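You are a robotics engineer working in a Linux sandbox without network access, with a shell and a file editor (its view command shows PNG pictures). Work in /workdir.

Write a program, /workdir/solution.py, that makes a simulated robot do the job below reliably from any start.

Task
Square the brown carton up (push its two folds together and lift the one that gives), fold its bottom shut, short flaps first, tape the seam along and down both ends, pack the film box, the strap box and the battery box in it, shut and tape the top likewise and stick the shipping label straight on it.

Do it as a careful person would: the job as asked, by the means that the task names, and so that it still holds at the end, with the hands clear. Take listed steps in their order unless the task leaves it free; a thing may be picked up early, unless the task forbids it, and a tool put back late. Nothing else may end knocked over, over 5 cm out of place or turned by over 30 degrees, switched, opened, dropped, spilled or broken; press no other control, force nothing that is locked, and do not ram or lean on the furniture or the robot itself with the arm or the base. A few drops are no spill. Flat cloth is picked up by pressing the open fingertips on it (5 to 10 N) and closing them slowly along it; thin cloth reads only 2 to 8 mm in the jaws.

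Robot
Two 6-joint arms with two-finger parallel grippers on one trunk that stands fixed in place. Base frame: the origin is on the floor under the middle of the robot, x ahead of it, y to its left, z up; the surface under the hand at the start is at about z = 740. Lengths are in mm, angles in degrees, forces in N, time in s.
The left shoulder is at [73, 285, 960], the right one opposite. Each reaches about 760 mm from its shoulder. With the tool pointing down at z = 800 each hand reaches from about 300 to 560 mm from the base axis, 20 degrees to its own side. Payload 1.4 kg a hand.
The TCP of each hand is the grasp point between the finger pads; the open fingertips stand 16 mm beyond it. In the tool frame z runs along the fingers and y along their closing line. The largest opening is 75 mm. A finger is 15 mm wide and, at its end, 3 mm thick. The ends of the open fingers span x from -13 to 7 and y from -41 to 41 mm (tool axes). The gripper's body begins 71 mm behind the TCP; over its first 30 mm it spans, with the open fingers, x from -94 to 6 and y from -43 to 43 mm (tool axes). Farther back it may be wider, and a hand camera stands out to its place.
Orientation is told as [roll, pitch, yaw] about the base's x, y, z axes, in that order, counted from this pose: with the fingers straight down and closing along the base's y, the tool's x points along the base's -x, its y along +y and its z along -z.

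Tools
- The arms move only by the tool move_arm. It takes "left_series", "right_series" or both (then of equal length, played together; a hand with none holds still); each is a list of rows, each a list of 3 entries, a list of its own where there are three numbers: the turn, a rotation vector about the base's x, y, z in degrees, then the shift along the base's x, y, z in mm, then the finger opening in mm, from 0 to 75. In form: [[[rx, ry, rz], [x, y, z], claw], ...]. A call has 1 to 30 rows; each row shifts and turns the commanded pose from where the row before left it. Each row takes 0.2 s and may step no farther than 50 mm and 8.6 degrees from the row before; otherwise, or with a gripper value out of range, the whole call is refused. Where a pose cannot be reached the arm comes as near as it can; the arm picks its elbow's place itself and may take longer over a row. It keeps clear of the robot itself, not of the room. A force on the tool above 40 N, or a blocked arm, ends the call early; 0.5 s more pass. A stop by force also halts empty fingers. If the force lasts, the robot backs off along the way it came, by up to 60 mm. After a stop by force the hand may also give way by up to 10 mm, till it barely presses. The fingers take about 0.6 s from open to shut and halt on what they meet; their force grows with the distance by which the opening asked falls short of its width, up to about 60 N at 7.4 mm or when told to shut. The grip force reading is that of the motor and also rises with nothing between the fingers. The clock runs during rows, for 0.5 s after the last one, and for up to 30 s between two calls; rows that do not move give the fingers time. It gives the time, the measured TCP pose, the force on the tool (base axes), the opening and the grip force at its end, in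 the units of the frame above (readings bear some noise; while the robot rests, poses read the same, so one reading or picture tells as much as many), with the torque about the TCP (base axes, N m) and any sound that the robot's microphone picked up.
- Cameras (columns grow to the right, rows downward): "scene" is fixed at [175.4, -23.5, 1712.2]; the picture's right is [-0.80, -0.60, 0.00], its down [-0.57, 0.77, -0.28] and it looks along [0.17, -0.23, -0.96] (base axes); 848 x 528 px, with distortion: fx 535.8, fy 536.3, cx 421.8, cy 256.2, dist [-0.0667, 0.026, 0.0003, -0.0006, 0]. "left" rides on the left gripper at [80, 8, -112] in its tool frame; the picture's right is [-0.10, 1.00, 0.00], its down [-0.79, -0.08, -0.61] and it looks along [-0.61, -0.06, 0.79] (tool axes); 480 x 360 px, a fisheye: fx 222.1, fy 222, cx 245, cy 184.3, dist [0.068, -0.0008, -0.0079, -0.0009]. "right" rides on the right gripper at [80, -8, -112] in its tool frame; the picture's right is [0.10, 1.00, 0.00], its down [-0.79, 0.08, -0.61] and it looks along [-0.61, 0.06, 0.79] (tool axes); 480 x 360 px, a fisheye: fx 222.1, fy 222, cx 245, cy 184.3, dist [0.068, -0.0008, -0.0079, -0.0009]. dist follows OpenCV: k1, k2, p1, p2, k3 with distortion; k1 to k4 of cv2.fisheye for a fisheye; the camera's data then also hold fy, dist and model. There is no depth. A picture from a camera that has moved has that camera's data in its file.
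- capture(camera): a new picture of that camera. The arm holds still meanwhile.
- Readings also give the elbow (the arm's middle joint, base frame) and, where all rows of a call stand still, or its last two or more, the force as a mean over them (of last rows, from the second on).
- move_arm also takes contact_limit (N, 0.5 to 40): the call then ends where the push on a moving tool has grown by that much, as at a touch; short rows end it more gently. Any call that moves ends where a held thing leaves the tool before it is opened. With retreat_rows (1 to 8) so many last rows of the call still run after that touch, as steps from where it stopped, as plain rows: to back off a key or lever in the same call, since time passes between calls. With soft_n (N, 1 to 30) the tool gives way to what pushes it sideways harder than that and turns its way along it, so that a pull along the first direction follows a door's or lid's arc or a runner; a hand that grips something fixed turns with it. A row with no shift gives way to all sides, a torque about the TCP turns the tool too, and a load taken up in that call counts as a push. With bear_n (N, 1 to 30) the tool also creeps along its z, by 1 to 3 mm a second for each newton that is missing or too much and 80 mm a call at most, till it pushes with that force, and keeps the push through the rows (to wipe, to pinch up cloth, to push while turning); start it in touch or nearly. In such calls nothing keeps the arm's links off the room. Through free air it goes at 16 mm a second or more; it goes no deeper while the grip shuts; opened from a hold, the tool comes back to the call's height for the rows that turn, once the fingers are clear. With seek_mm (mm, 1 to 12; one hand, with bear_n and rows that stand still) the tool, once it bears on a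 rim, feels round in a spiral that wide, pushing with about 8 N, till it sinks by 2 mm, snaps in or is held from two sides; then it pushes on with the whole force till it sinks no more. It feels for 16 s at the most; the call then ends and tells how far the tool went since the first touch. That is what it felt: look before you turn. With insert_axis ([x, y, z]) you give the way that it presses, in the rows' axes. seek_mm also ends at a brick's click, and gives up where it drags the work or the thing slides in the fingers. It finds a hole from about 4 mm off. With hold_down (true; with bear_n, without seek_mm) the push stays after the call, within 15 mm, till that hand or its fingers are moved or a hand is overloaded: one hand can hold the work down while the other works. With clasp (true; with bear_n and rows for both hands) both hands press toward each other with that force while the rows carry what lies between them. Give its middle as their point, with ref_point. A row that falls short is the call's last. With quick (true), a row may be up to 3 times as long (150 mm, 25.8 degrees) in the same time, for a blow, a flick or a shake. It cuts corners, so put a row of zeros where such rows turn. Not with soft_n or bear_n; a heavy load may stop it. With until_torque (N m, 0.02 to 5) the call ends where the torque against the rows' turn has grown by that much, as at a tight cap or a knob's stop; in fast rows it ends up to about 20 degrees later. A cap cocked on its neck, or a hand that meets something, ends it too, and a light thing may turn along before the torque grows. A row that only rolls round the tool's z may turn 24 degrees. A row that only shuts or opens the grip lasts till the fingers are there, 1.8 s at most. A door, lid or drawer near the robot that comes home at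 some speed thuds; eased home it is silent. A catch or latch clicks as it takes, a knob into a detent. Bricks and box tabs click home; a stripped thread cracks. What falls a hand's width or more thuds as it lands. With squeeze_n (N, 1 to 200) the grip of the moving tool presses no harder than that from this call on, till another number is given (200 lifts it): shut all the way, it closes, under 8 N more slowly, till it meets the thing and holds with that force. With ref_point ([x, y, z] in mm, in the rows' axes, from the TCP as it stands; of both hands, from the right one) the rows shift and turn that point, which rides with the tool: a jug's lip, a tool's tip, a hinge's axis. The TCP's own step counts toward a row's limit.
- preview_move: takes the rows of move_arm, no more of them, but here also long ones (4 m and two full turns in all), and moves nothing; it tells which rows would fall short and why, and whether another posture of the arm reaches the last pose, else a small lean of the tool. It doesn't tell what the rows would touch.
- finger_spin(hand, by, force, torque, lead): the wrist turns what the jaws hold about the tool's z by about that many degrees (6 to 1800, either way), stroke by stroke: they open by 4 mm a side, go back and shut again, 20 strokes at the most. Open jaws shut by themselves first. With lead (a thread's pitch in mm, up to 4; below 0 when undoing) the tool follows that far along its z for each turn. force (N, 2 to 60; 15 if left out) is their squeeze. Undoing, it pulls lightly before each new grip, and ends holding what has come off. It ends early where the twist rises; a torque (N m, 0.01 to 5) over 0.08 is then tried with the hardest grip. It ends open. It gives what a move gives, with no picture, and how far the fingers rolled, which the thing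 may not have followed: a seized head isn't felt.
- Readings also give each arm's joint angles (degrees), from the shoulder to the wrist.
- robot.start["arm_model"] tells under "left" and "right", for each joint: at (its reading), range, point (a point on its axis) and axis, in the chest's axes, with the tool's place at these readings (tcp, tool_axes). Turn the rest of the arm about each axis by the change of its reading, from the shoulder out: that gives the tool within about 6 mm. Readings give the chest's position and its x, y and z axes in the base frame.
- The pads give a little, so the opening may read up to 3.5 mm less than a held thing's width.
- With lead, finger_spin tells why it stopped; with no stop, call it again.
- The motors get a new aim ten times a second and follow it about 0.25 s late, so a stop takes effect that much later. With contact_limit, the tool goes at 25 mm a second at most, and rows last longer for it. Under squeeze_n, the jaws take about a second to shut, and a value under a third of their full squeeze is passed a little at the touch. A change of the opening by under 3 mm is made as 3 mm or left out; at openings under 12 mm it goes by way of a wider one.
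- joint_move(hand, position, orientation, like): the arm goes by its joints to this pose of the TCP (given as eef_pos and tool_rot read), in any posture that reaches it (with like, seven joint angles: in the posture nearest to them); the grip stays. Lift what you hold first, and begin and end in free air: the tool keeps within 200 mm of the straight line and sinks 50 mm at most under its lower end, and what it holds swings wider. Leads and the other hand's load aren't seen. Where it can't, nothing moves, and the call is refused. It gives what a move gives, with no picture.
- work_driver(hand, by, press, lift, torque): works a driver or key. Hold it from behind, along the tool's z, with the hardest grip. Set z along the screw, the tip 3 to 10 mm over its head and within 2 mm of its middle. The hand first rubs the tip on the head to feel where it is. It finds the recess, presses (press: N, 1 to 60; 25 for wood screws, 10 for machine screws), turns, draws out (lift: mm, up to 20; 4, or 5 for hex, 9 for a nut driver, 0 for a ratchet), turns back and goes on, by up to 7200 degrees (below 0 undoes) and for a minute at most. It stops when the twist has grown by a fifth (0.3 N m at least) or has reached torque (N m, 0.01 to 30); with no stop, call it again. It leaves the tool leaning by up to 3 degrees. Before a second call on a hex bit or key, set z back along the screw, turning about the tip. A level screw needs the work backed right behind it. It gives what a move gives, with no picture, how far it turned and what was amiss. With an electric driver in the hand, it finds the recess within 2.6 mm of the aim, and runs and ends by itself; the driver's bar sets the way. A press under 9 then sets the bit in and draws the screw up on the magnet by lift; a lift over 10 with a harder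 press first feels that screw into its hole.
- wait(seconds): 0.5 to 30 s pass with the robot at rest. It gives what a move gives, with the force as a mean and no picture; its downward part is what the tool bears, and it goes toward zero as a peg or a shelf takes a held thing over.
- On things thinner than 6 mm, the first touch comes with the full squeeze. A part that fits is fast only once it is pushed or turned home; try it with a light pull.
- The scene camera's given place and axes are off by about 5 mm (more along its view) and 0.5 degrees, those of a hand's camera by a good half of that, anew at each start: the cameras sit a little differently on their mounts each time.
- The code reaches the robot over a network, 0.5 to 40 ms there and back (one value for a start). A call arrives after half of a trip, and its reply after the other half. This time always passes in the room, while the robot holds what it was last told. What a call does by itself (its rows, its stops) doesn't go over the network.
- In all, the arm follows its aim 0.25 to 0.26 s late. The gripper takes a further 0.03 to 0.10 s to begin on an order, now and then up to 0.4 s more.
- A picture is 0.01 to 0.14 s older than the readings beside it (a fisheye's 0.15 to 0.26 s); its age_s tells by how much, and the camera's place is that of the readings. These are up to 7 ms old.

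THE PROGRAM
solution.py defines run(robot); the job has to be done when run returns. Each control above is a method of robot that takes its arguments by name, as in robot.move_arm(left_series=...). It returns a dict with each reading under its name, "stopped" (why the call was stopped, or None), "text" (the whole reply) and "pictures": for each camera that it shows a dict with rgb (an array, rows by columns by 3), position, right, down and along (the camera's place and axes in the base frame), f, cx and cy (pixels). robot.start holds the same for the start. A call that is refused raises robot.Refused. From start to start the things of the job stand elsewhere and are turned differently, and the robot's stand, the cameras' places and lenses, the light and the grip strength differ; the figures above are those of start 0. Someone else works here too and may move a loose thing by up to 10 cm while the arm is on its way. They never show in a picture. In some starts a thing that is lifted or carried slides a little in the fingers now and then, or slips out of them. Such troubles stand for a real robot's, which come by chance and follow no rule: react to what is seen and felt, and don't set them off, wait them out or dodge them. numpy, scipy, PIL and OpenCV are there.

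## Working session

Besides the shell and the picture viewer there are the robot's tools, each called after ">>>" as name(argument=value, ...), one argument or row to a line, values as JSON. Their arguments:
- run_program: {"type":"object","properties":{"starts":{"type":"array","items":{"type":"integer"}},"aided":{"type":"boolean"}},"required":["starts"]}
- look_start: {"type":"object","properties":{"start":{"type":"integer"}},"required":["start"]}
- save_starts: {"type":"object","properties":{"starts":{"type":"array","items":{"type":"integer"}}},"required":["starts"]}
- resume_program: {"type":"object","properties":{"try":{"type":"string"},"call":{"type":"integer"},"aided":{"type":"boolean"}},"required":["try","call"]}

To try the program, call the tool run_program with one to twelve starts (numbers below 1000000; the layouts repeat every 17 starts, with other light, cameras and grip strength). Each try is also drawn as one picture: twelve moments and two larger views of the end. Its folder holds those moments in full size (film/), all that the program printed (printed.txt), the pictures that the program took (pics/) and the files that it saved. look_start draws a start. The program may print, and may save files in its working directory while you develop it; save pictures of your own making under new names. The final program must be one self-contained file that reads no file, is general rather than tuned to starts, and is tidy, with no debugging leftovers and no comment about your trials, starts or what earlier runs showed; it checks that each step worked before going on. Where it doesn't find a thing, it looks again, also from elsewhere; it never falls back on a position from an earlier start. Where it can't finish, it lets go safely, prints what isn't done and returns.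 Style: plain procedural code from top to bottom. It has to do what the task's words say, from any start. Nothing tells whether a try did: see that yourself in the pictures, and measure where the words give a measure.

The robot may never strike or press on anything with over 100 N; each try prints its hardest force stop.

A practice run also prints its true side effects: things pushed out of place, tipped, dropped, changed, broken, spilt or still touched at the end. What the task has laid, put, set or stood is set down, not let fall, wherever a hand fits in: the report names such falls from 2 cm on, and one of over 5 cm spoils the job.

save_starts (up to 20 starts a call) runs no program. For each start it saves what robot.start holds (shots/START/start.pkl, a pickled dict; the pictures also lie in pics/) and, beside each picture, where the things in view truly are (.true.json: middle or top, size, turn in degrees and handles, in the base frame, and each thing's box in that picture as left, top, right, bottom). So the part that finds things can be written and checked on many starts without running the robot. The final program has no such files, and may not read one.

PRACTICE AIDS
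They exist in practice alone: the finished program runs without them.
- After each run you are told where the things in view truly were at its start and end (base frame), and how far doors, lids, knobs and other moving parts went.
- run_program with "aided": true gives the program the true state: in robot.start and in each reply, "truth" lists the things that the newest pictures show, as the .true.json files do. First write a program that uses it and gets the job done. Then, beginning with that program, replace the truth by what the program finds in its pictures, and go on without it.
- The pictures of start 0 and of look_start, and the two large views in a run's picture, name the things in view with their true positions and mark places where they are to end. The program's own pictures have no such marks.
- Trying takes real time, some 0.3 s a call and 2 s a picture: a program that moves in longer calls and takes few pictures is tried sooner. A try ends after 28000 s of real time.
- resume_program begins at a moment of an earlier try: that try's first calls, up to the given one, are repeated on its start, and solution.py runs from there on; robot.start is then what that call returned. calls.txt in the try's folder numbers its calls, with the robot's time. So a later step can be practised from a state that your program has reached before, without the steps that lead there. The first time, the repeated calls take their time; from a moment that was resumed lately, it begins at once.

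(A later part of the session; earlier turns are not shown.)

```bash
cd /workdir/w; sed -n 1,430p job.py
```

```text
from see import *  # DEV
from dbg import *  # DEV


# ------------------------------------------------------------------ looking round
GLANCES = {'left': [((330, -30, 910), (0, -40, -120)), ((390, 90, 980), (30, -10, -40)),
                    ((430, 170, 900), (-30, -50, 0)), ((420, 230, 920), (-50, 30, 30)),
                    ((350, -240, 950), (-40, 30, 30))],
           'right': [((480, -360, 900), (-50, -40, 110)), ((320, -190, 930), (-10, 20, 110)),
                     ((400, -450, 940), (-10, 0, 20)), ((380, -290, 920), (50, 30, -70)),
                     ((410, 20, 980), (20, -20, -60))]}


def outward(h, heading, radius, z, lean):
    """A hand at this heading and radius from its arm's base, its fingers leaning outward."""
    return eased(h, at(vec(60, 300 * SIDE[h], z) + Rz(heading) @ vec(radius, 0, 0), rpy(0, -lean, heading)))


def parking(h, eye):
    """The heading and radius at which an arm hides least of the work from the scene camera."""
    work = np.vstack([block(range(300, 601, 50), range(-650, 301, 50), (760,)),
                      block(range(300, 551, 25), range(-425, -49, 25), (745, 950))])
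    rays = (work - eye) / np.linalg.norm(work - eye, axis=1, keepdims=True)

    def hidden(way):
        P = np.vstack([links(h, ik(h, *way[:2])[0])[0][1:5], way[0]])
        balls = np.vstack([np.linspace(a, b, 6) for a, b in zip(P, P[1:])]) - eye
        return np.sum(np.linalg.norm(np.cross(rays[:, None], balls), axis=2).min(1) < 85)

    headings = SIDE[h] * vec(100, 80, 120, 60, 40, 20, 0, -20, -40)
    return min(product(headings, (260, 190)), key=lambda p: hidden(outward(h, *p, 1070, 25)))


def park(*hands):
    ways = {h: outward(h, *S.parking[h], 1070, 25) for h in hands or HANDS}
    ways = {h: way for h, way in ways.items() if np.linalg.norm(S.aim[h][0] - way[0]) > 1}
    if ways:
        travel(**ways)
        for h in ways: np.linalg.norm(lag(h)) > 12 and print('PARKLAG', h, I(lag(h)))  # DEV


def glance(h):
    move(rest=2, **{h: S.aim[h]})
    return take(h)


def views(*spots):
    """The scene camera's picture, then one from a hand over each of the spots."""
    park()
    yield take('scene')
    for h, spot in spots:
        travel(**{h: outward(h, azimuth(h, spot), 230, 1070, 18)})
        pic = glance(h)
        park(h)
        yield pic


def without(pic, name):
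    """The picture with a thing blanked out, if its place is known."""
    if name not in S.things:
        return pic
    mask = np.zeros(pic['tones'].shape[:2])
    for solid in chain(*[solids for colour, solids in SHAPES[name][S.lies[name]]]):
        cv2.fillConvexPoly(mask, cv2.convexHull(project(pic, frame_of(S.things[name])(solid)).astype(np.int32)), 1)
    return dict(pic, tones=np.where(cv2.dilate(mask, np.ones((11, 11)))[..., None], np.float32(9), pic['tones']))


def spot(pic, name, lie, near, reach, turn):
    """Locates a loose thing. The label is hidden from the search for the box that has its colour."""
    return locate(without(pic, 'label') if name == 'strap box' else pic, SHAPES[name][lie], near, reach, turn)


def find(*names):
    """Looks for loose things all over the table, and notes where and how they lie.
    A hand's camera sees them best right below it, so it looks there first."""
    best = dict.fromkeys(names, 0.38)
    spots = [('left', (480, 100)), ('right', (460, -560)), ('right', (480, -100)), ('left', (480, 400))]
    for pic in views(*(spots[1:2] + spots if names == ('tape gun',) else spots)):
        below = [] if pic['camera'] == 'scene' else [(pic['position'] * (1, 1, 0), 280)]
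        for name, area in product(names, below + [(vec(480, -150, 0), 550)]):
            if best[name] >= 0.64:
                continue
            fits = {lie: spot(pic, name, lie, *area, 90 if name in BOXES else 180) for lie in SHAPES[name]}
            lie, (place, quality) = max(fits.items(), key=lambda f: f[1][1])
            if name in BOXES and np.hypot(*(place - S.things.get(name, place))[:2]) > 250:
                quality -= 0.2
            versus(name, place, quality, pic, lie * (lie != 'face up') + ' below' * (area[1] < 500))  # DEV
            contradicts = best[name] > 0.38 and lie != S.lies[name]
            if on_table(place) and quality > best[name] + 0.15 * contradicts:
                best[name], S.things[name], S.lies[name] = quality, place, lie
        if min(best.values()) >= 0.64:
            return
    for name in names:
        check(best[name] > 0.38, 'the %s is nowhere to be seen' % name)


def still_there(h, name):
    """Looks at a thing from the hand that is about to take it, or else from afar, and notes where it is now.
    It is still there if it is where it was expected, or where the last such look showed it."""
    expected, way, pic = S.things[name], S.aim[h], glance(h)
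    place, quality = spot(pic, name, S.lies[name], expected, 120, 36)
    versus(name, place, quality, pic)  # DEV
    if quality > 0.35:
        S.things[name] = place
    else:
        find(name)
        travel(**{h: way})
    known, S.glanced[name] = (expected, S.glanced.get(name, expected)), S.things[name]
    return any((abs(S.things[name] - p) < (15, 15, 10)).all() for p in known)


def bare(pic):
    """The part of the carton's outline in which the picture shows bare table."""
    z, radius = extent(S.shape)
    view = plan_view(pic, vec(*S.carton[:2], z), radius * 1.5 + 70, 2)
    return coloured(view['tones'], 'table')[paint(view, S.shape, S.carton) > 0].mean()


def see_carton(shapes):
    """Finds the carton again, and tells the key of the shape that suits it best.
    If another shape suits nearly as well in another place, a second view decides. The hands' cameras see it
    too obliquely to place it well, so the scene camera has the last word on that."""
    pics = (without(pic, 'tape gun') for pic in views(('right', S.carton), ('left', S.carton)))
    fits, scene = [(0.45, None, None)], next(pics)
    for pic in chain([scene], pics):
        for reach, turn in ((40, 12), (220, 48)):
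            if fits[0][0] < 0.74:
                fits += [(*locate(pic, shape, S.carton, reach, turn)[::-1], key) for key, shape in shapes.items()]
                fits.sort(key=lambda f: -f[0])
        if fits[0][2] is not None: versus('carton', fits[0][1], fits[0][0], pic, fits[0][2], shapes)  # DEV
        if fits[0][0] > (0.7 if len(shapes) > 1 else 0.55):
            break
    quality, place, key = fits[0]
    check(key is not None, 'the carton is not to be seen as it should be')
    rivals = [f for f in fits if f[2] is not None and f[0] > quality - 0.08]
    if any(f[2] != key and np.hypot(*(f[1] - place)[:2]) > 15 for f in rivals):
        pic = next(pics, scene)
        print('   rivals', [(f[2], round(f[0], 2), round(fit(pic, shapes[f[2]], f[1], ())[1], 2)) for f in rivals])  # DEV
        quality, place, key = max(rivals, key=lambda f: f[0] + fit(pic, shapes[f[2]], f[1], ())[1])
    from_above, quality = fit(scene, shapes[key], place)
    S.carton, S.shape = from_above if quality > 0.25 else place, shapes[key]
    if abs(S.carton - place).max() > 3: print('   refined', I(S.carton), round(quality, 2))  # DEV
    S.bare = bare(scene)
    return key


def see_standing():
    see_carton({'standing': standing_carton(S.hinge, **S.flaps)})


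def approach(**ways):
    """Brings hands close to the carton, and makes sure that it is still in its place."""
    travel(**ways)
    more = bare(without(take('scene'), 'tape gun')) - S.bare
    if more > 0.015: print('   bare', round(S.bare, 3), round(more, 3))  # DEV
    check(more < 0.04, 'the carton has moved')


def packed():
    return not any(name in S.things for name in BOXES)


def holds(h, low, high):
    return low < width(h) < high


def lag(h):
    """How far the fingertips are from where they are meant to be."""
    return fingertips(h) - S.aim[h][0] - 16 * S.aim[h][1][:, 2]


def survey():
    """Calibrates arms and cameras on the flat carton and the table's edges."""
    S.parking = {h: parking(h, np.array(S.robot.start['pictures']['scene']['position'])) for h in HANDS}
    S.errors = {name: np.zeros(len(spread)) for name, spread in SPREAD.items()}
    S.edges = vec(-np.inf, np.inf, -np.inf, np.inf)
    for _ in range(2):
        see_carton({0: FLAT_CARTON})
    pics, before = [take('scene')], S.carton
    S.height = 940
    for h, ways in GLANCES.items():
        for p, angles in ways:
            travel(**{h: at(p, rpy(*angles), claw=0)})
            pics.append(glance(h))
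        park(h)
    S.height = 1010
    see_carton({0: FLAT_CARTON})
    check(abs(S.carton - before).max() < 3, 'the carton has moved')
    marks, disagreement = calibrate(pics, np.r_[before, table_edges(pics[0])])
    print('calibration', marks, disagreement)  # DEV
    S.carton, S.edges = marks[:3], marks[3:]
    for h in HANDS:
        S.aim[h] = (*pose(h), np.zeros(6), None)
    check(disagreement < 1, 'the cameras do not agree')


def find_things():
    find('label', 'tape gun', *BOXES)
    S.gun_home = S.things['tape gun']


# ------------------------------------------------------------------ keeping clear
# The low and the high corner of each thing's outline, and its height.
BOUNDS = {name: (-size[:2] / 2, size[:2] / 2, size[2]) for name, (colour, size) in BOXES.items()}
BOUNDS.update({'tape gun': ((-152, -60), (150, 62), 56), 'label': ((-57, -60), (85, 60), 75),
               'carton': ((-HALF_WIDTH, -HALF_LENGTH), (HALF_WIDTH, HALF_LENGTH), 181)})


def hand_balls(claw):
    """Balls (x, y, z, radius) that cover a hand, in its tool axes."""
    finger = (-3, 8, 6), (-15, -25, 10), (-35, -55, 18)
    fingers = [(x, s * (claw / 2 + 2), z, r) for x, z, r in finger for s in (1, -1)]
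    body = [(x, y, -88, 18) for x in (-78, -44, -10) for y in (-27, 27)] + [(-44, 0, -130, 40), (-44, 0, -166, 45)]
    return np.array(fingers + body + [(40, 0, -122, 8), (80, 0, -112, 20)])


def room(points, radii=0, handled='carton'):
    """The least distance of these balls from the things on the table, but for the one that is handled."""
    least = 200
    for name, place in dict(S.things, carton=S.carton).items():
        if name != handled:
            low, high, height = BOUNDS[name]
            local = (points - vec(*place[:2], TABLE)) @ Rz(place[2])
            beyond = local - np.clip(local, (*low, 0), (*high, height))
            least = min(least, (np.linalg.norm(beyond, axis=1) - radii).min())
    return least


def off_trunk(way):
    """By how many mm a hand keeps clear of the robot's trunk."""
    balls = hand_balls(0)
    x, y, z = (way[0] + balls[:, :3] @ way[1].T).T
    return np.max([x - balls[:, 3] - 172, abs(y) - 330, z - 1000], axis=0).min()


def leeway(h, way, handled='carton'):
    """How freely a hand takes up a waypoint: mm from things, or the like from the ends of its joints."""
    q, degrees = ik(h, *way[:2])
    balls = hand_balls(75 if way[3] is None else way[3])
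    points = np.vstack([way[0] + balls[:, :3] @ way[1].T, links(h, q)[0][3]])
    return min(room(points, np.r_[balls[:, 3], 48], handled), 2 * degrees + 6, off_trunk(way))


# ------------------------------------------------------------------ squaring the carton up
def backstop(place, push=0, down=0, up=0, lean=26):
    """The shut left fingers on the table, as a stop for the fold that stays down."""
    Z, p = Rz(place[2]), frame_of(place, TABLE)(-15, 120 + up * lean / 130, 1 + up)
    return eased('left', tip(p, Z @ rpy(-lean, -15), Z @ vec(0, -push, -down), 0), place[2])


def lifter(place, angle, push=0, out=0, up=0):
    """The shut right fingers against the fold that gives, when the side walls are at that angle."""
    Z, dip, lead = Rz(place[2]), angle * 0.6, np.interp(angle, (2, 10, 60, 75), (-2, 6, 6, 1))
    p = frame_of(place, TABLE)(-15, -109 - 150 * cos(angle) - out, 150 * sin(angle) + lead + up)
    R = Z @ rpy(np.interp(angle, (30, 75), (7, -5)), -15 - angle / 10)
    return eased('right', tip(p, R, Z @ vec(0, cos(dip), -sin(dip)) * push, 0), place[2])


def astride(place, angle, roll, up, across=0, claw=50):
    """The open right fingers astride the upper right fold."""
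    R = Rz(place[2]) @ rpy(roll, -15)
    drop = claw * R[2, 1]
    y = -110 - 150 * cos(angle) + min(drop * cos(angle) / sin(angle), 10) + across
    p = frame_of(place, TABLE)(-15, y, 8 + 150 * sin(angle) - drop + up)
    return eased('right', tip(p, R, claw=claw, side=-claw / 2), place[2])


def squaring_place():
    """Where the flat carton lies clear of the other things, with both hands reaching its folds."""
    outline = np.vstack([block((-126, 126), np.linspace(-260, 110, 12), (0,)),
                         block(np.linspace(-126, 126, 9), (-260, 110), (0,))])

    def merit(place):
        W = frame_of(place, TABLE)
        ways = [('left', backstop(place)), ('right', lifter(place, 2, out=20)),
                ('right', by_flap(W(-51, 0, 156), place[2], 35))]
        free = min(room(W(outline)) - 25, *[leeway(h, way) for h, way in ways], 12)
        return free - abs(place[1] + 150) / 40 - abs(place[2]) / 8

    x = np.clip(S.edges[0] + 270, 420, 445)
    return max((vec(x, y, yaw) for y in range(-100, -330, -10) for yaw in range(-20, 21, 5)), key=merit)


def slide_flat_carton(goal):
    """Presses the open right fingertips on the flat carton and draws it to the goal."""
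    a, b = [frame_of(place, 750)(np.clip(310 - S.carton[0], 0, 40), -75, 0) for place in (S.carton, goal)]
    turn = goal[2] - S.carton[2]
    start = eased('right', tip(a, rpy(0, -8, azimuth('right', a) - turn / 2), claw=75))[1]
    drag = unit(b - a + 1e-3) * 4
    approach(right=eased('right', tip(a + 50 * UP, start, claw=75)))
    move(speed=12, rest=2, right=[tip(a, start), tip(a, start, -9 * UP)])
    move(speed=15, turn=3, rest=2, right=[tip(a, start, drag - 9 * UP), tip(b, Rz(turn) @ start, drag - 9 * UP)])
    show('right')  # DEV
    move(speed=15, right=tip(b + 50 * UP, Rz(turn) @ start))
    S.carton = goal


def raise_fold(place):
    """Pushes the two folds together and lifts the one that gives. If the whole carton tilts instead, pushes harder.
    In a narrow gap the left fingers come down more upright."""
    lean = max((26, 18, 10), key=lambda angle: min(leeway('left', backstop(place, lean=angle)), 13))
    approach(left=backstop(place, up=55, lean=lean), right=lifter(place, 2, out=22, up=55))
    move(speed=12, left=backstop(place, up=14, lean=lean), right=lifter(place, 2, out=20, up=14))
    move(speed=3, rest=2, left=backstop(place, lean=lean), right=lifter(place, 2, out=20))
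    print('lean', lean); show()  # DEV
    move(speed=6, turn=3, rest=2, left=[backstop(place, 3.5, 4, lean=lean), backstop(place, 7, 5)],
         right=[lifter(place, 2, 5), lifter(place, 2, 10)])
    show()  # DEV
    check(np.linalg.norm(fingertips('left') - fingertips('right')) > 335, 'it slips from between the fingers')
    for hardest in (26, 30, 33):
        for angle, push in ((2, hardest), (10, hardest), (20, 16), (30, 12), (45, 8), (55, 7)):
            with suppress(Trouble):
                move(speed=6, turn=3, rest=1,
                     left=backstop(place, 0.7 * push, 3 + push / 5), right=lifter(place, angle, push))
            if angle in (10, 55): show()  # DEV
        if (fingertips('right') - S.aim['right'][0]) @ Rz(place[2])[:, 1] > -15:
            move(speed=6, turn=3, rest=3, left=backstop(place, 3, 4), right=lifter(place, 75, 5))
            move(speed=12, right=[lifter(place, 55), lifter(place, 35), lifter(place, 25, out=30, up=10)])
            return
        move(speed=8, rest=1, right=[lifter(place, 25, 8), lifter(place, 2, 5)])
    raise Trouble('the fold does not give')


def fold_over(place):
    """Folds the tube far over the other way and holds it there, so that it springs back to square."""
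    W, Z = frame_of(place, TABLE), Rz(place[2])
    move(speed=20, right=[shifted('right', 70 * UP), astride(place, 25, 35, 75, -22, 72)])
    move(speed=12, rest=1, right=astride(place, 25, 35, 0, -22, 72))
    stages = (30, 35, 3, 0), (45, 35, 8, 10), (60, 32, 12, 15), (75, 30, 12, 15), (90, 30, 3, 15), (102, 28, -10, 10)
    move(speed=10, rest=1, right=[astride(place, *stage) for stage in stages])
    move(speed=15, left=[eased('left', tip(W(-30, 200, 110), Z @ rpy(-40, -15))),
                         eased('left', tip(W(-80, 330, 170), Z @ rpy(-20, -15)))])
    stages = (115, 25, -12, 5), (130, 20, -12), (135, 15, -20)
    move(speed=8, rest=1, right=[astride(place, *stage) for stage in stages])
    wait(25)
    show('right'); shot('135')  # DEV
    stages = (130, 15, 5), (115, 15, 10, -5), (100, 15, 15, -10), (80, 25, 25, -25), (70, 25, 70, -45)
    move(speed=10, right=[astride(place, *stage) for stage in stages])


def square_up():
    shapes = {0: FLAT_CARTON, **{angle: lying_carton(angle) for angle in (20, 35, 50, 70, 80, 85, 90, 95, 100)}}
    goal, S.angle = squaring_place(), see_carton(shapes)
    print('squaring place', goal)  # DEV
    for _ in range(3):
        if S.angle == 0 and (abs(S.carton - goal) > (15, 12, 6)).any():
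            slide_flat_carton(goal)
            S.angle = see_carton(shapes)
    if S.angle == 0:
        raise_fold(S.carton)
    elif S.angle < 80:
        approach(left=backstop(S.carton, up=55), right=astride(S.carton, 25, 35, 75, -22, 72))
        move(speed=5, rest=1, left=[backstop(S.carton), backstop(S.carton, 3, 4)])
    if S.angle < 80:
        fold_over(S.carton)
        S.angle = see_carton(shapes)
    check(S.angle >= 80, 'it does not stay open')


def by_flap(hinge, yaw, slope, bend=None, claw=None):
    """The right hand on the long flap that has this hinge; at slope 90 it comes from above."""
    Q = Rz(yaw) @ Ry(slope)
    p = hinge - Rz(yaw) @ Ry(slope if bend is None else bend) @ vec(54, 0, 0)
    return at(p, frame(Q @ Rz(20)[:, 0], y=Q @ UP), claw=claw)


def stand_up():
    """Lifts the tube by its near upper flap and stands it on its far end."""
    S.hinge, S.flaps = BOTTOM_UP, dict(far=0, near=0, short=0)
    shapes = {'lying': lying_carton(S.angle), 'standing': standing_carton(S.hinge)}
    if see_carton(shapes) == 'standing':
        return
    find(*BOXES)
    S.work = goal = work_place()
    yaw = S.carton[2]
    print('work place', goal)  # DEV
    hinge = frame_of(S.carton, TABLE)(-51, -75 * cos(S.angle), 6 + 150 * sin(S.angle))
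    way = by_flap(hinge, yaw, 35, 0, 75)
    approach(right=at(way[0] - 60 * way[1][:, 2] + 20 * UP, way[1], claw=75))
    move(speed=15, rest=1, right=way)
    for claw, bend, up in ((40, 5, 0), (24, 15, 4), (14, 25, 6), (0, 35, 8)):
        with suppress(Trouble):
            move(rest=1, right=by_flap(hinge + up * UP, yaw, 35, bend, claw))
    grip(right=0)
    show('right')  # DEV
    check(holds('right', 1, 10), 'the flap is not in the fingers')

    def tilted(angle, up):
        foot = vec(goal[0] - HALF_WIDTH, goal[1], TABLE + up)
        return eased('right', by_flap(foot + Ry(angle) @ vec(TABLE - BOTTOM_UP, 0, 156), 0, 80), 0)

    S.height = 1070
    move(speed=15, turn=4, rest=2, right=[by_flap(hinge + 70 * UP, yaw, 55), tilted(68, 25)])
    S.carton = goal
    move(speed=10, rest=2, right=[tilted(69, -4), tilted(78, -4), tilted(88, -4)])
    show('right'); shot('stand')  # DEV
    grip(right=40)
    move(right=eased('right', shifted('right', -60 * S.aim['right'][1][:, 2])))
    check(see_carton(shapes) == 'standing', 'it has fallen back')


# ------------------------------------------------------------------ folding the flaps
def at_short_flap(h, place, inward, up, lean, claw=75, push=(0, 0)):
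    """The inner of the open fingers at a short flap, the outer one outside its wall. It pushes inward and down."""
    p = frame_of(place, S.hinge - 4)(-10, SIDE[h] * (110 - inward), up)
    force, inner = -Rz(place[2]) @ vec(0, SIDE[h] * push[0], push[1]), -SIDE[h] * (claw / 2 + 2)
    ways = [eased(h, tip(p, rpy(-SIDE[h] * (lean + more), -20, place[2]), force, claw, inner), place[2])
            for more in (0, 5, 10, 15)]
    return next((way for way in ways if margin(h, way) > 4), ways[-1])


def fold_short_flaps():
    """Folds both in at once, and squeezes them toward their walls so far that they spring back to level.
    One that a packed box stops early springs back farther and is noted. If both are stopped, they are held longer."""
    def both(*stages):
        return together(*[{h: at_short_flap(h, S.carton, *stage) for h in HANDS} for stage in stages])

    def arc(angle, lean):
        return 54 * sin(angle), 54 * cos(angle), lean, 75, (1 + angle / 30) * vec(cos(angle), sin(angle))

    see_standing()
    approach(**{h: at_short_flap(h, S.carton, -30, 100, 25) for h in HANDS})
    move(speed=15, **both((-25, 55, 25)))
    move(speed=10, **both((-5, 54, 25), arc(20, 25), arc(45, 25), arc(70, 20), arc(95, 15), (40, -35, 12, 75, (0, 2))))
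    show(); shot('arc')  # DEV
    move(speed=8, rest=2, options=dict(squeeze_n=16), **both((35, -38, 10, 50, (0, 2)), (20, -36, 8, 20, (0, 2))))
    wait(6)
    show(); shot('short')  # DEV
    astride_walls = lag('left')[1] - lag('right')[1] < 18 and min(map(width, HANDS)) > 10
    (least, side), (most, _) = sorted((90 + atan(36 - lag(h)[2], width(h)), h) for h in HANDS)
```

```bash
cd /workdir/w; sed -n 430,860p job.py
```

```text
    (least, side), (most, _) = sorted((90 + atan(36 - lag(h)[2], width(h)), h) for h in HANDS)
    print('   bent', round(least), side, round(most))  # DEV
    if most < 140:
        wait(30)
    move(speed=15, options=dict(squeeze_n=200), **both((35, -30, 12, 60), (38, 10, 15), (20, 50, 20), (-10, 110, 25)))
    shot('rest')  # DEV
    check(astride_walls and least > (100 if packed() else 138) and most > 126, 'they do not go down far enough')
    S.flaps['short'], S.springy = 90, SIDE[side] if least < 140 else 0


def on_short_flap(place, up, down=0):
    """The shut right fingers on the springy short flap, out of the far flap's sweep."""
    p = frame_of(place, S.hinge - 8)(-33, S.springy * 56, up)
    return eased('right', tip(p, rpy(0, -10, place[2]), -down * UP, 0))


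def at_long_flap(place, side, angle, out=0, down=0, claw=None):
    """The left hand at the left corner of the far (side 1) or near long flap, folded in by that angle."""
    Q = Rz(place[2]) @ Ry(-side * angle)
    R = Q @ frame((0, -cos(8), -sin(8)), x=(0, sin(8), -cos(8)))
    corner = frame_of(place, S.hinge)(side * 77, 0, 0) + Q @ vec(0, 100, 58)
    return at(corner - out * R[:, 2], R, push=-down * UP, claw=claw)


def fold_long_flap(flap, side):
    """Takes a long flap by its corner and rolls it down. It springs back by less than half the way.
    The other hand holds a springy short flap down meanwhile; after a jam, it tries the other one."""
    see_standing()
    holding = flap == 'far' and S.springy
    if holding:
        approach(right=on_short_flap(S.carton, 110))
        move(speed=12, rest=1, right=[on_short_flap(S.carton, 25), on_short_flap(S.carton, 0, 2)])
        show('right'); shot('pinned')  # DEV
    approach(left=at_long_flap(S.carton, side, S.flaps[flap], 60, claw=60))
    move(speed=15, rest=1, left=at_long_flap(S.carton, side, S.flaps[flap]))
    grip(3, left=0)
    check(holds('left', 1, 7), 'it is not in the fingers')
    for angle in (35, 55, 68, 80):
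        if angle > S.flaps[flap] and np.linalg.norm(lag('left')) < 14:
            move(speed=15, turn=5, left=at_long_flap(S.carton, side, angle, down=2 + angle / 25))
            S.flaps[flap] = 0.57 * angle
    show('left'); shot('down')  # DEV
    folded = np.linalg.norm(lag('left')) < 14
    if folded:
        wait(6)
    move(speed=15, turn=5, left=at_long_flap(S.carton, side, S.flaps[flap] + 4, down=1))
    grip(2, left=25)
    move(speed=20, left=at_long_flap(S.carton, side, S.flaps[flap] + 4, 60))
    if holding:
        move(speed=15, right=on_short_flap(S.carton, 110))
    shot('let go')  # DEV
    if not folded:
        S.springy = -S.springy or -1
        raise Trouble('it jams on the short flaps')


# ------------------------------------------------------------------ taping
GUN_LEAN = 15


def gun_point(along, left):
    """A point of the gun, in the axes of the hand that holds it."""
    return vec((along + 60) * cos(GUN_LEAN), -(left + 17), (along + 60) * sin(GUN_LEAN))


def at_handle(place, up=0, claw=None):
    """The right hand on the handle of the lying gun, in the grip for taping."""
    u = Rz(place[2])[:, 0]
    return at(frame_of(place, HANDLE + up)(-60, -17, 0), frame(u * sin(GUN_LEAN) - UP * cos(GUN_LEAN), x=u), claw=claw)


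def over_gun(place, claw=None):
    p, R = at_handle(place, 120)[:2]
    inward = Rz(azimuth('right', p)) @ vec(-10, 0, 0)
    ways = [at(p + k * inward, R, claw=claw) for k in range(5)]
    return next((way for way in ways if margin('right', way) > 4), ways[-1])


def gun_reach(place):
    return min(margin('right', at_handle(place, up)) for up in (0, 70))


def swivelled(place):
    """The gun's place once the closing jaws have turned it about its handle as far as the wrist needs."""
    handle = frame_of(place)(-60, -17, 0)
    places = [vec(*(handle - Rz(yaw) @ vec(-60, -17, 0))[:2], yaw) for yaw in place[2] + np.arange(16)]
    return next((p for p in places if gun_reach(p) > 1.5), max(places, key=gun_reach))


def handy(place):
    """The nearest place toward the right arm's base at which the gun is in easy reach."""
    places = [place - Rz(azimuth('right', place)) @ vec(inward, 0, 0) for inward in range(0, 140, 10)]
    return next((p for p in places if gun_reach(swivelled(p)) > 1.5 and np.hypot(*(p[:2] - (60, -300))) < 570), place)


def tip_gun_over():
    """Takes a gun that stands on its edge by its handle, and tips it until it comes to lie flat."""
    def ways(turn, lean, roll):
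        side = np.sign(roll)
        edge, stages = vec(0, -24 * side, 0), ((roll, 0, 80), (roll, 0, 0), (45 * side, 30, 0), (50 * side, 50, 0))
        return [at(frame_of(place, TABLE + up)(edge + Rx(tipped * side) @ (handle - edge)),
                   Rz(place[2]) @ Rx(rolled) @ Ry(-lean) @ rpy(0, 0, turn)) for rolled, tipped, up in stages]

    def merit(how):
        lying = frame_of(place, TABLE + 25)(20, -80 * np.sign(how[2]), 0)
        free = min(room(lying[None], 50, 'tape gun'), lying[0] - S.edges[0], 15)
        reach = min(leeway('right', way, 'tape gun') for way in ways(*how))
        return min(free, reach) - abs(how[1]) / 10 - abs(how[2]) / 20

    place, corners = S.things['tape gun'], SHAPES['tape gun'][S.lies['tape gun']][1][1][0]
    handle = 0.3 * corners[:4].mean(0) + 0.7 * corners[4:].mean(0) - TABLE * UP
    how = max(product((0, 180), (-15, 0, 20, 40), (-45, -25, -10, 10, 25, 45)), key=merit)
    print('tip gun', how, round(merit(how)))  # DEV
    check(merit(how) > -20, 'the tape gun is out of reach')
    above, down, *tipping = ways(*how)
    travel(right=at(*above[:2], claw=75))
    move(speed=15, rest=1, right=down)
    grip(4, right=0)
    show('right'); rel('edge')  # DEV
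    move(speed=10, turn=4, rest=2, right=tipping)
    show('right'); rel('tipped')  # DEV
    grip(4, right=75)
    move(speed=15, right=eased('right', shifted('right', 30 * UP - 70 * S.aim['right'][1][:, 2])))


def draw_gun_nearer():
    """Draws the shut fingers across the handle of a gun that lies far off, toward the arm's base."""
    def way(outside, z):
        p = frame_of(place, z)(-80, outside * np.copysign(1, sin(azimuth('right', place) - place[2])), 0)
        return eased('right', tip(p, rpy(0, 0, azimuth('right', p)), claw=0))

    place = S.things['tape gun']
    check(leeway('right', way(60, 757), 'tape gun') > -5, 'the tape gun is out of reach')
    travel(right=way(60, 757))
    move(speed=8, rest=3, right=way(-70, 757))
    move(right=way(-70, 900))


def across_handle(place, turn, along, left, z, lean=0, claw=None):
    """The right hand across the gun's handle, leaning along it as far as its reach asks."""
    R = Rz(place[2]) @ Ry(-lean) @ rpy(0, 0, turn)
    outward = place[2] + 180 * (cos(place[2] - azimuth('right', place)) < 0)
    return eased('right', at(frame_of(place, z)(along, left, 0), R, claw=claw), outward)


def fetch_gun_back(goal):
    """Lifts a gun that has fallen, lets it swing down in loose fingers, and lays it face up near the goal."""
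    def taking(turn, up=0, claw=None):
        return across_handle(S.things['tape gun'], turn, -92, 17 if face_down else -17, 763 + up, claw=claw)

    def laying(turn, more):
        stages = (20, 1000, 55), (20, 945, 55), (-35, 900, 45), (-75, 835, 25), (-92, HANDLE, 5), (-92, 880, 5)
        return [across_handle(goal + (0, -2 * more, more), turn + 180 * face_down, along, -17, z, lean)
                for along, z, lean in stages]

    def merit(how):
        ways = taking(how[0]), taking(how[0], 110), *laying(*how)
        return min(*[leeway('right', way, 'tape gun') for way in ways], 12) - how[1] / 20

    face_down = S.lies['tape gun'] == 'face down'
    turn, more = max(((turn, more) for turn in (0, 180) for more in range(0, 50, 10)), key=merit)
    print('fetch gun', face_down, turn, more, round(merit((turn, more))))  # DEV
    if merit((turn, more)) < -10:
        return draw_gun_nearer()
    travel(right=taking(turn, 110, 75))
    check(still_there('right', 'tape gun'), 'the tape gun has moved')
    move(speed=15, rest=1, right=taking(turn))
    move(rest=7, options=dict(squeeze_n=18), right=taking(turn, claw=0))
    check(holds('right', 18, 30), 'the tape gun is not in the fingers')
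    S.load['right'] = (5, vec(0, 0, 100))
    yaws = S.things['tape gun'][2] + turn, goal[2] + more + turn + 180 * face_down
    hanging = [at((285, -510, 998), rpy(0, 0, yaw)) for yaw in yaws]
    move(speed=12, turn=4, swing=True, rest=2, right=[taking(turn, 110), hanging[0]])
    rel('hang')  # DEV
    move(rest=5, options=dict(squeeze_n=200), right=hanging[0])
    move(speed=15, turn=5, swing=True, right=[hanging[1], laying(turn, more)[0]])
    rel('over')  # DEV
    S.load['right'] = None
    move(speed=10, turn=4, rest=1, right=laying(turn, more)[1:-1])
    rel('laid')  # DEV
    grip(3, right=60)
    move(speed=20, right=laying(turn, more)[-1])


def over_handle(place, up=0, claw=None):
    """The right hand on the gun's handle the other way round than for taping, which reaches farther."""
    return eased('right', at(frame_of(place, HANDLE + up)(-50, -17, 0), rpy(0, -5, place[2]), claw=claw), place[2])


def slide_gun(goal):
    travel(right=over_handle(S.things['tape gun'], 110, 75))
    check(still_there('right', 'tape gun'), 'the tape gun has moved')
    place = S.things['tape gun']
    move(speed=15, rest=1, right=over_handle(place))
    grip(4, right=0)
    move(speed=10, turn=3, rest=2, right=[over_handle(place, 10), over_handle(goal, 10), over_handle(goal)])
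    grip(3, right=60)
    move(speed=20, right=over_handle(goal, 120))


def shift_gun(goal):
    """Brings the gun to lie face up at the goal, wherever and however it lies now."""
    for _ in range(5):
        find('tape gun')
        place, lie = S.things['tape gun'], S.lies['tape gun']
        off = abs(place - goal) if lie == 'face up' else np.full(3, np.inf)
        S.gun_astray = (off > (20, 20, 10)).any()
        if not S.gun_astray:
            return
        if (off < (160, 160, 55)).all() and margin('right', over_handle(place)) > -1:
            slide_gun(goal)
        elif lie in ('face up', 'face down'):
            fetch_gun_back(goal)
        else:
            tip_gun_over()
    raise Trouble('the tape gun does not lie as it should')


def hub_breadth():
    """How many pixels broad the right camera sees the red hub of the gun in its hand."""
    tones = glance('right')['tones'][:100]
    return (tones[..., 0] + tones[..., 1] / 2 > 0.68).sum(1).max()


def carry_gun(*ways, speed=30):
    move(speed=speed, swing=True, right=list(ways))
    breadth = hub_breadth()
    if abs(breadth - S.hub) > 3: print('   hub', S.hub, breadth)  # DEV
    check(abs(breadth - S.hub) < 0.055 * S.hub, 'the tape gun has slid in the fingers')


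def take_gun():
    before = S.things['tape gun']
    travel(right=over_gun(swivelled(before), 75))
    if not still_there('right', 'tape gun'):
        S.gun_home, S.gun_astray = S.gun_home + S.things['tape gun'] - before, True
        raise Trouble('the tape gun has been moved')
    place = S.things['tape gun'] = swivelled(S.things['tape gun'])
    move(speed=15, rest=1, right=[at_handle(place, 50), at_handle(place)])
    grip(4, right=0)
    grip(3, right=0)
    show('right')  # DEV
    S.gun_astray = True
    check(holds('right', 18, 27), 'the tape gun is not in the fingers')
    S.hub, S.load['right'] = hub_breadth(), (5, gun_point(18, -3))


def put_gun_down():
    place = S.things['tape gun']
    check(holds('right', 18, 27), 'the tape gun has slipped out')
    move(swing=True, right=over_gun(place))
    move(speed=15, rest=1, right=[at_handle(place, 60), at_handle(place, 12)])
    S.load['right'] = None
    move(speed=8, rest=1, right=at_handle(place))
    grip(3, right=60)
    move(speed=20, right=[at_handle(place, 60), over_gun(place)])


def at_roller(place, y, up, slope, push=0, down=0):
    """The gun's roller on the line of the seam; at slope 90 its handle points straight up."""
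    t = Rz(place[2])[:, 1]
    u, v = -cos(slope) * t - sin(slope) * UP, cos(slope) * UP - sin(slope) * t
    R = frame(u * sin(GUN_LEAN) - np.cross(u, v) * cos(GUN_LEAN), x=u)
    return at(frame_of(place, S.hinge + 2)(0, y, up), R, gun_point(138, -48), push * t - down * UP)


def on_ridge(place, up, down=0, claw=75):
    """The open left fingers astride the long flaps."""
    way = tip(frame_of(place, S.hinge + 2)(0, 75, up), rpy(0, -46, place[2] - 78), -down * UP, claw)
    return eased('left', way, place[2] - 78)


def brace(place, push=0, out=0, up=0):
    """The shut left fingers against the left wall, where they take up the roller's push."""
    p = frame_of(place, S.hinge - 18)(0, HALF_LENGTH + out, up)
    return tip(p, rpy(0, -60, place[2] - 90), Rz(place[2]) @ vec(0, -push, 0), 0)


def roller_place():
    """Where the roller is, in the carton's axes and from the middle of the seam."""
    p, R = pose('right')
    return (p + R @ gun_point(138, -48) - frame_of(S.carton, S.hinge + 2)(0, 0, 0)) @ Rz(S.carton[2])


def unwound():
    """How often the tape has been heard coming off its roll."""
    return ' '.join(S.heard).count('rip')


def snapped():
    return 'snap' in ' '.join(S.heard)


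def roll(*stages, braced=False):
    """Takes the roller through these stages. If braced, the left hand pushes back as hard as the roller pushes."""
    ways = dict(right=[at_roller(S.carton, *stage) for stage in stages])
    if braced:
        ways['left'] = [brace(S.carton, stage[3]) for stage in stages]
    move(speed=8, rest=1, **ways)
    print(' roller', I(roller_place()), I(S.reply['right_wrist_force']), width('right'), unwound(), 'left', I(lag('left')), round(np.linalg.norm(S.sent['right'][0] - read_pose('right')[0])))  # DEV


def roll_along_seam():
    """Rolls the tape on past the middle of the seam, and pulls it off against the blade."""
    check(roller_place()[2] > 0, 'the roller has missed the top')
    before = unwound()
    roll((35, 12.5, 90, 1, 6))
    shot('taped')  # DEV
    check(unwound() > before + 1, 'the tape does not stick on the seam')
    check(not snapped(), 'the tape has torn')
    stages = (35, 14, 118, 0, 3), (20, 60, 120), (-150, 110, 105)
    move(speed=12, right=[at_roller(S.carton, *stage) for stage in stages])
    print('heard', S.heard)  # DEV
    check(snapped(), 'the tape has not been cut off')


def tack_seam():
    """While the left hand holds the long flaps down, joins them with a first strip."""
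    place, S.heard = S.carton, []
    approach(left=on_ridge(place, 75))
    weight = 62 / softness('left', on_ridge(place, 6), UP)
    move(speed=8, rest=2, left=[on_ridge(place, *stage) for stage in ((50,), (25, 5, 70), (6, weight, 62))])
    show('left'); shot('hold')  # DEV
    carry_gun(at_roller(place, -150, 110, 105))
    move(speed=15, right=at_roller(place, -90, 30, 90))
    roll((-90, 12, 90, 0, 3), (-90, 12, 90, 0, 6.5))
    roll_along_seam()
    move(speed=12, left=[on_ridge(place, 8, 2, 62), on_ridge(place, 75)])


def lay_strip():
    """While the left hand backs the carton, tapes up its right end and on along the seam."""
    place, S.heard = S.carton, []
    approach(left=brace(place, 0, 30, 70))
    carry_gun(at_roller(place, -190, 60, 100))
    move(speed=15, left=brace(place, 0, 20), right=at_roller(place, -150, -40, 108))
    roll(*[(-126, -43, 108, push) for push in (0, 2, 3.5, 5, 6)], braced=True)
    roll((-126, -30, 106, 6, -1))
    z = -30 - roller_place()[2]
    roll((-126, z - 8, 104, 6, -1))
    check(unwound(), 'the tape does not stick on the wall')
    y = roller_place()[1]
    roll((y, z - 6, 102, 1, -1), (y + 1, z + 18, 97, 1, -1), (y + 7, z + 20, 95, 1, -1), braced=True)
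    y += 7 + np.clip(y + 24 - roller_place()[1], -8, 20)
    roll((y, z + 20, 92, 1, -1), (y, 12, 90, 1, 3), (y, 12, 90, 1, 6.5))
    roll_along_seam()
    move(speed=15, left=[brace(place, 0, 20), brace(place, 0, 30, 70)])


def tape_end():
    """Tapes the carton's right end and that half of its seam, and puts the gun back."""
    if S.gun_astray:
        shift_gun(handy(S.gun_home))
    see_standing()
    take_gun()
    try:
        carry_gun(at_handle(S.things['tape gun'], 60), over_gun(S.things['tape gun']), speed=15)
        if S.flaps['near'] < 90:
            tack_seam()
        lay_strip()
    except Trouble:
        if np.linalg.norm(roller_place()) < 200:
            away = [at_roller(S.carton, roller_place()[1] - 15, 60, 105), at_roller(S.carton, -150, 110, 105)]
            move(speed=12, left=shifted('left', 0), right=away)
        raise
    finally:
        put_gun_down()
    S.flaps.update(far=90, near=90)
    S.gun_astray = False


def pushers(place, half, lever, out=0, up=0):
    """A shut hand on the carton's far side and one on its near side, set to turn it clockwise."""
    Z, middle = Rz(place[2]), vec(*place[:2], S.hinge - 33 + up)
    arm = Z @ vec(half + out, -lever, 0)
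    ways = [eased('left', tip(middle - arm, rpy(0, -52, place[2] / 9 - 66 - k) @ Rz(k - 45 - place[2] / 2), claw=0))
            for k in range(0, 25, 2)]
    return dict(left=next((way for way in ways if off_trunk(way) > 15), ways[-1]),
                right=eased('right', at(middle + arm, Z @ DOWN, (7, 0, 16), claw=0)))


def turn_quarter(done, half, lever):
    """Turns the carton on by a quarter, from a yaw of about -done."""
    goal = S.work - (0, 0, done + 90)
    see_standing()
    if S.carton[2] - goal[2] > 35:
        start = S.carton + (0, 0, done)
        end = vec(*np.clip(goal, start - 25, start + 25)[:2], -90)
        approach(**pushers(start, half, lever, 25, 70))
        S.carton = (start + end) / 2 - (0, 0, done)
        way = [pushers(place, half, lever) for place in np.linspace(start, end, 7)]
        move(speed=12, rest=1, **together(pushers(start, half, lever, 25), *way))
        show(); shot('spun')  # DEV
        move(speed=15, **together(pushers(end, half, lever, 25), pushers(end, half, lever, 25, 80)))
        S.carton = end - (0, 0, done)
        see_standing()
    check(S.carton[2] - goal[2] < 35, 'it has not turned')
    stand_at(goal)
    S.carton = S.carton + (0, 0, 2 * done)


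# ------------------------------------------------------------------ moving it and turning it over
def clasp(h, middle, yaw, pitch, dip, half, push=0):
    """The shut fingers against the wall on their side, half a carton's breadth from its middle."""
    outside = Rz(yaw) @ vec(0, SIDE[h], 0)
    R = Rz(yaw) @ Ry(pitch) @ frame(vec(0, -SIDE[h] * cos(dip), -sin(dip)), x=(-1, 0, 0))
    return tip(middle + (half + 2) * outside, R, -push * outside, 0)


def carry_clasped(path, half, push):
    """Both hands clasp the carton and go through a row of middles, yaws and tilts."""
    def freedom(h, pitch, dip):
        return min(leeway(h, clasp(h, middle, yaw, pitch + tilt, dip, half + 10)) for middle, yaw, tilt in path)

    def both(middle, yaw, tilt, out=0, push=0):
        return {h: clasp(h, middle, yaw, pitch + tilt, dip, half + out, push) for h, (pitch, dip) in holding.items()}

    postures = [(pitch, dip) for pitch in range(-90, 30, 5) for dip in (35, 45, 55)]
    holding = {h: max(postures, key=lambda posture: freedom(h, *posture)) for h in HANDS}
    push = min(push, *[66 / softness(h, way, vec(0, 1, 0)) for h, way in both(*path[0]).items()])
    print('clasp', holding, I([freedom(h, *holding[h]) for h in HANDS]), round(push, 1))  # DEV
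    (middle, yaw, tilt), (end, last_yaw, last_tilt) = path[0], path[-1]
    approach(**both(middle + 60 * UP, yaw, last_tilt / 6, 45))
    move(speed=15, **both(*path[0], 25))
    move(speed=8, rest=2, **together(both(*path[0]), both(*path[0], 0, push)))
    pivot(path[0])  # DEV
    move(speed=10, turn=4, rest=4, **together(*[both(*stage, 0, push) for stage in path[1:-1]]))
    pivot(path[-2])  # DEV
    move(speed=8, rest=1, **both(*path[-1], 0, push))
    pivot(path[-1]); shot('carried')  # DEV
    move(speed=8, rest=1, **together(both(*path[-1], 0, 2), both(*path[-1], 25)))
```

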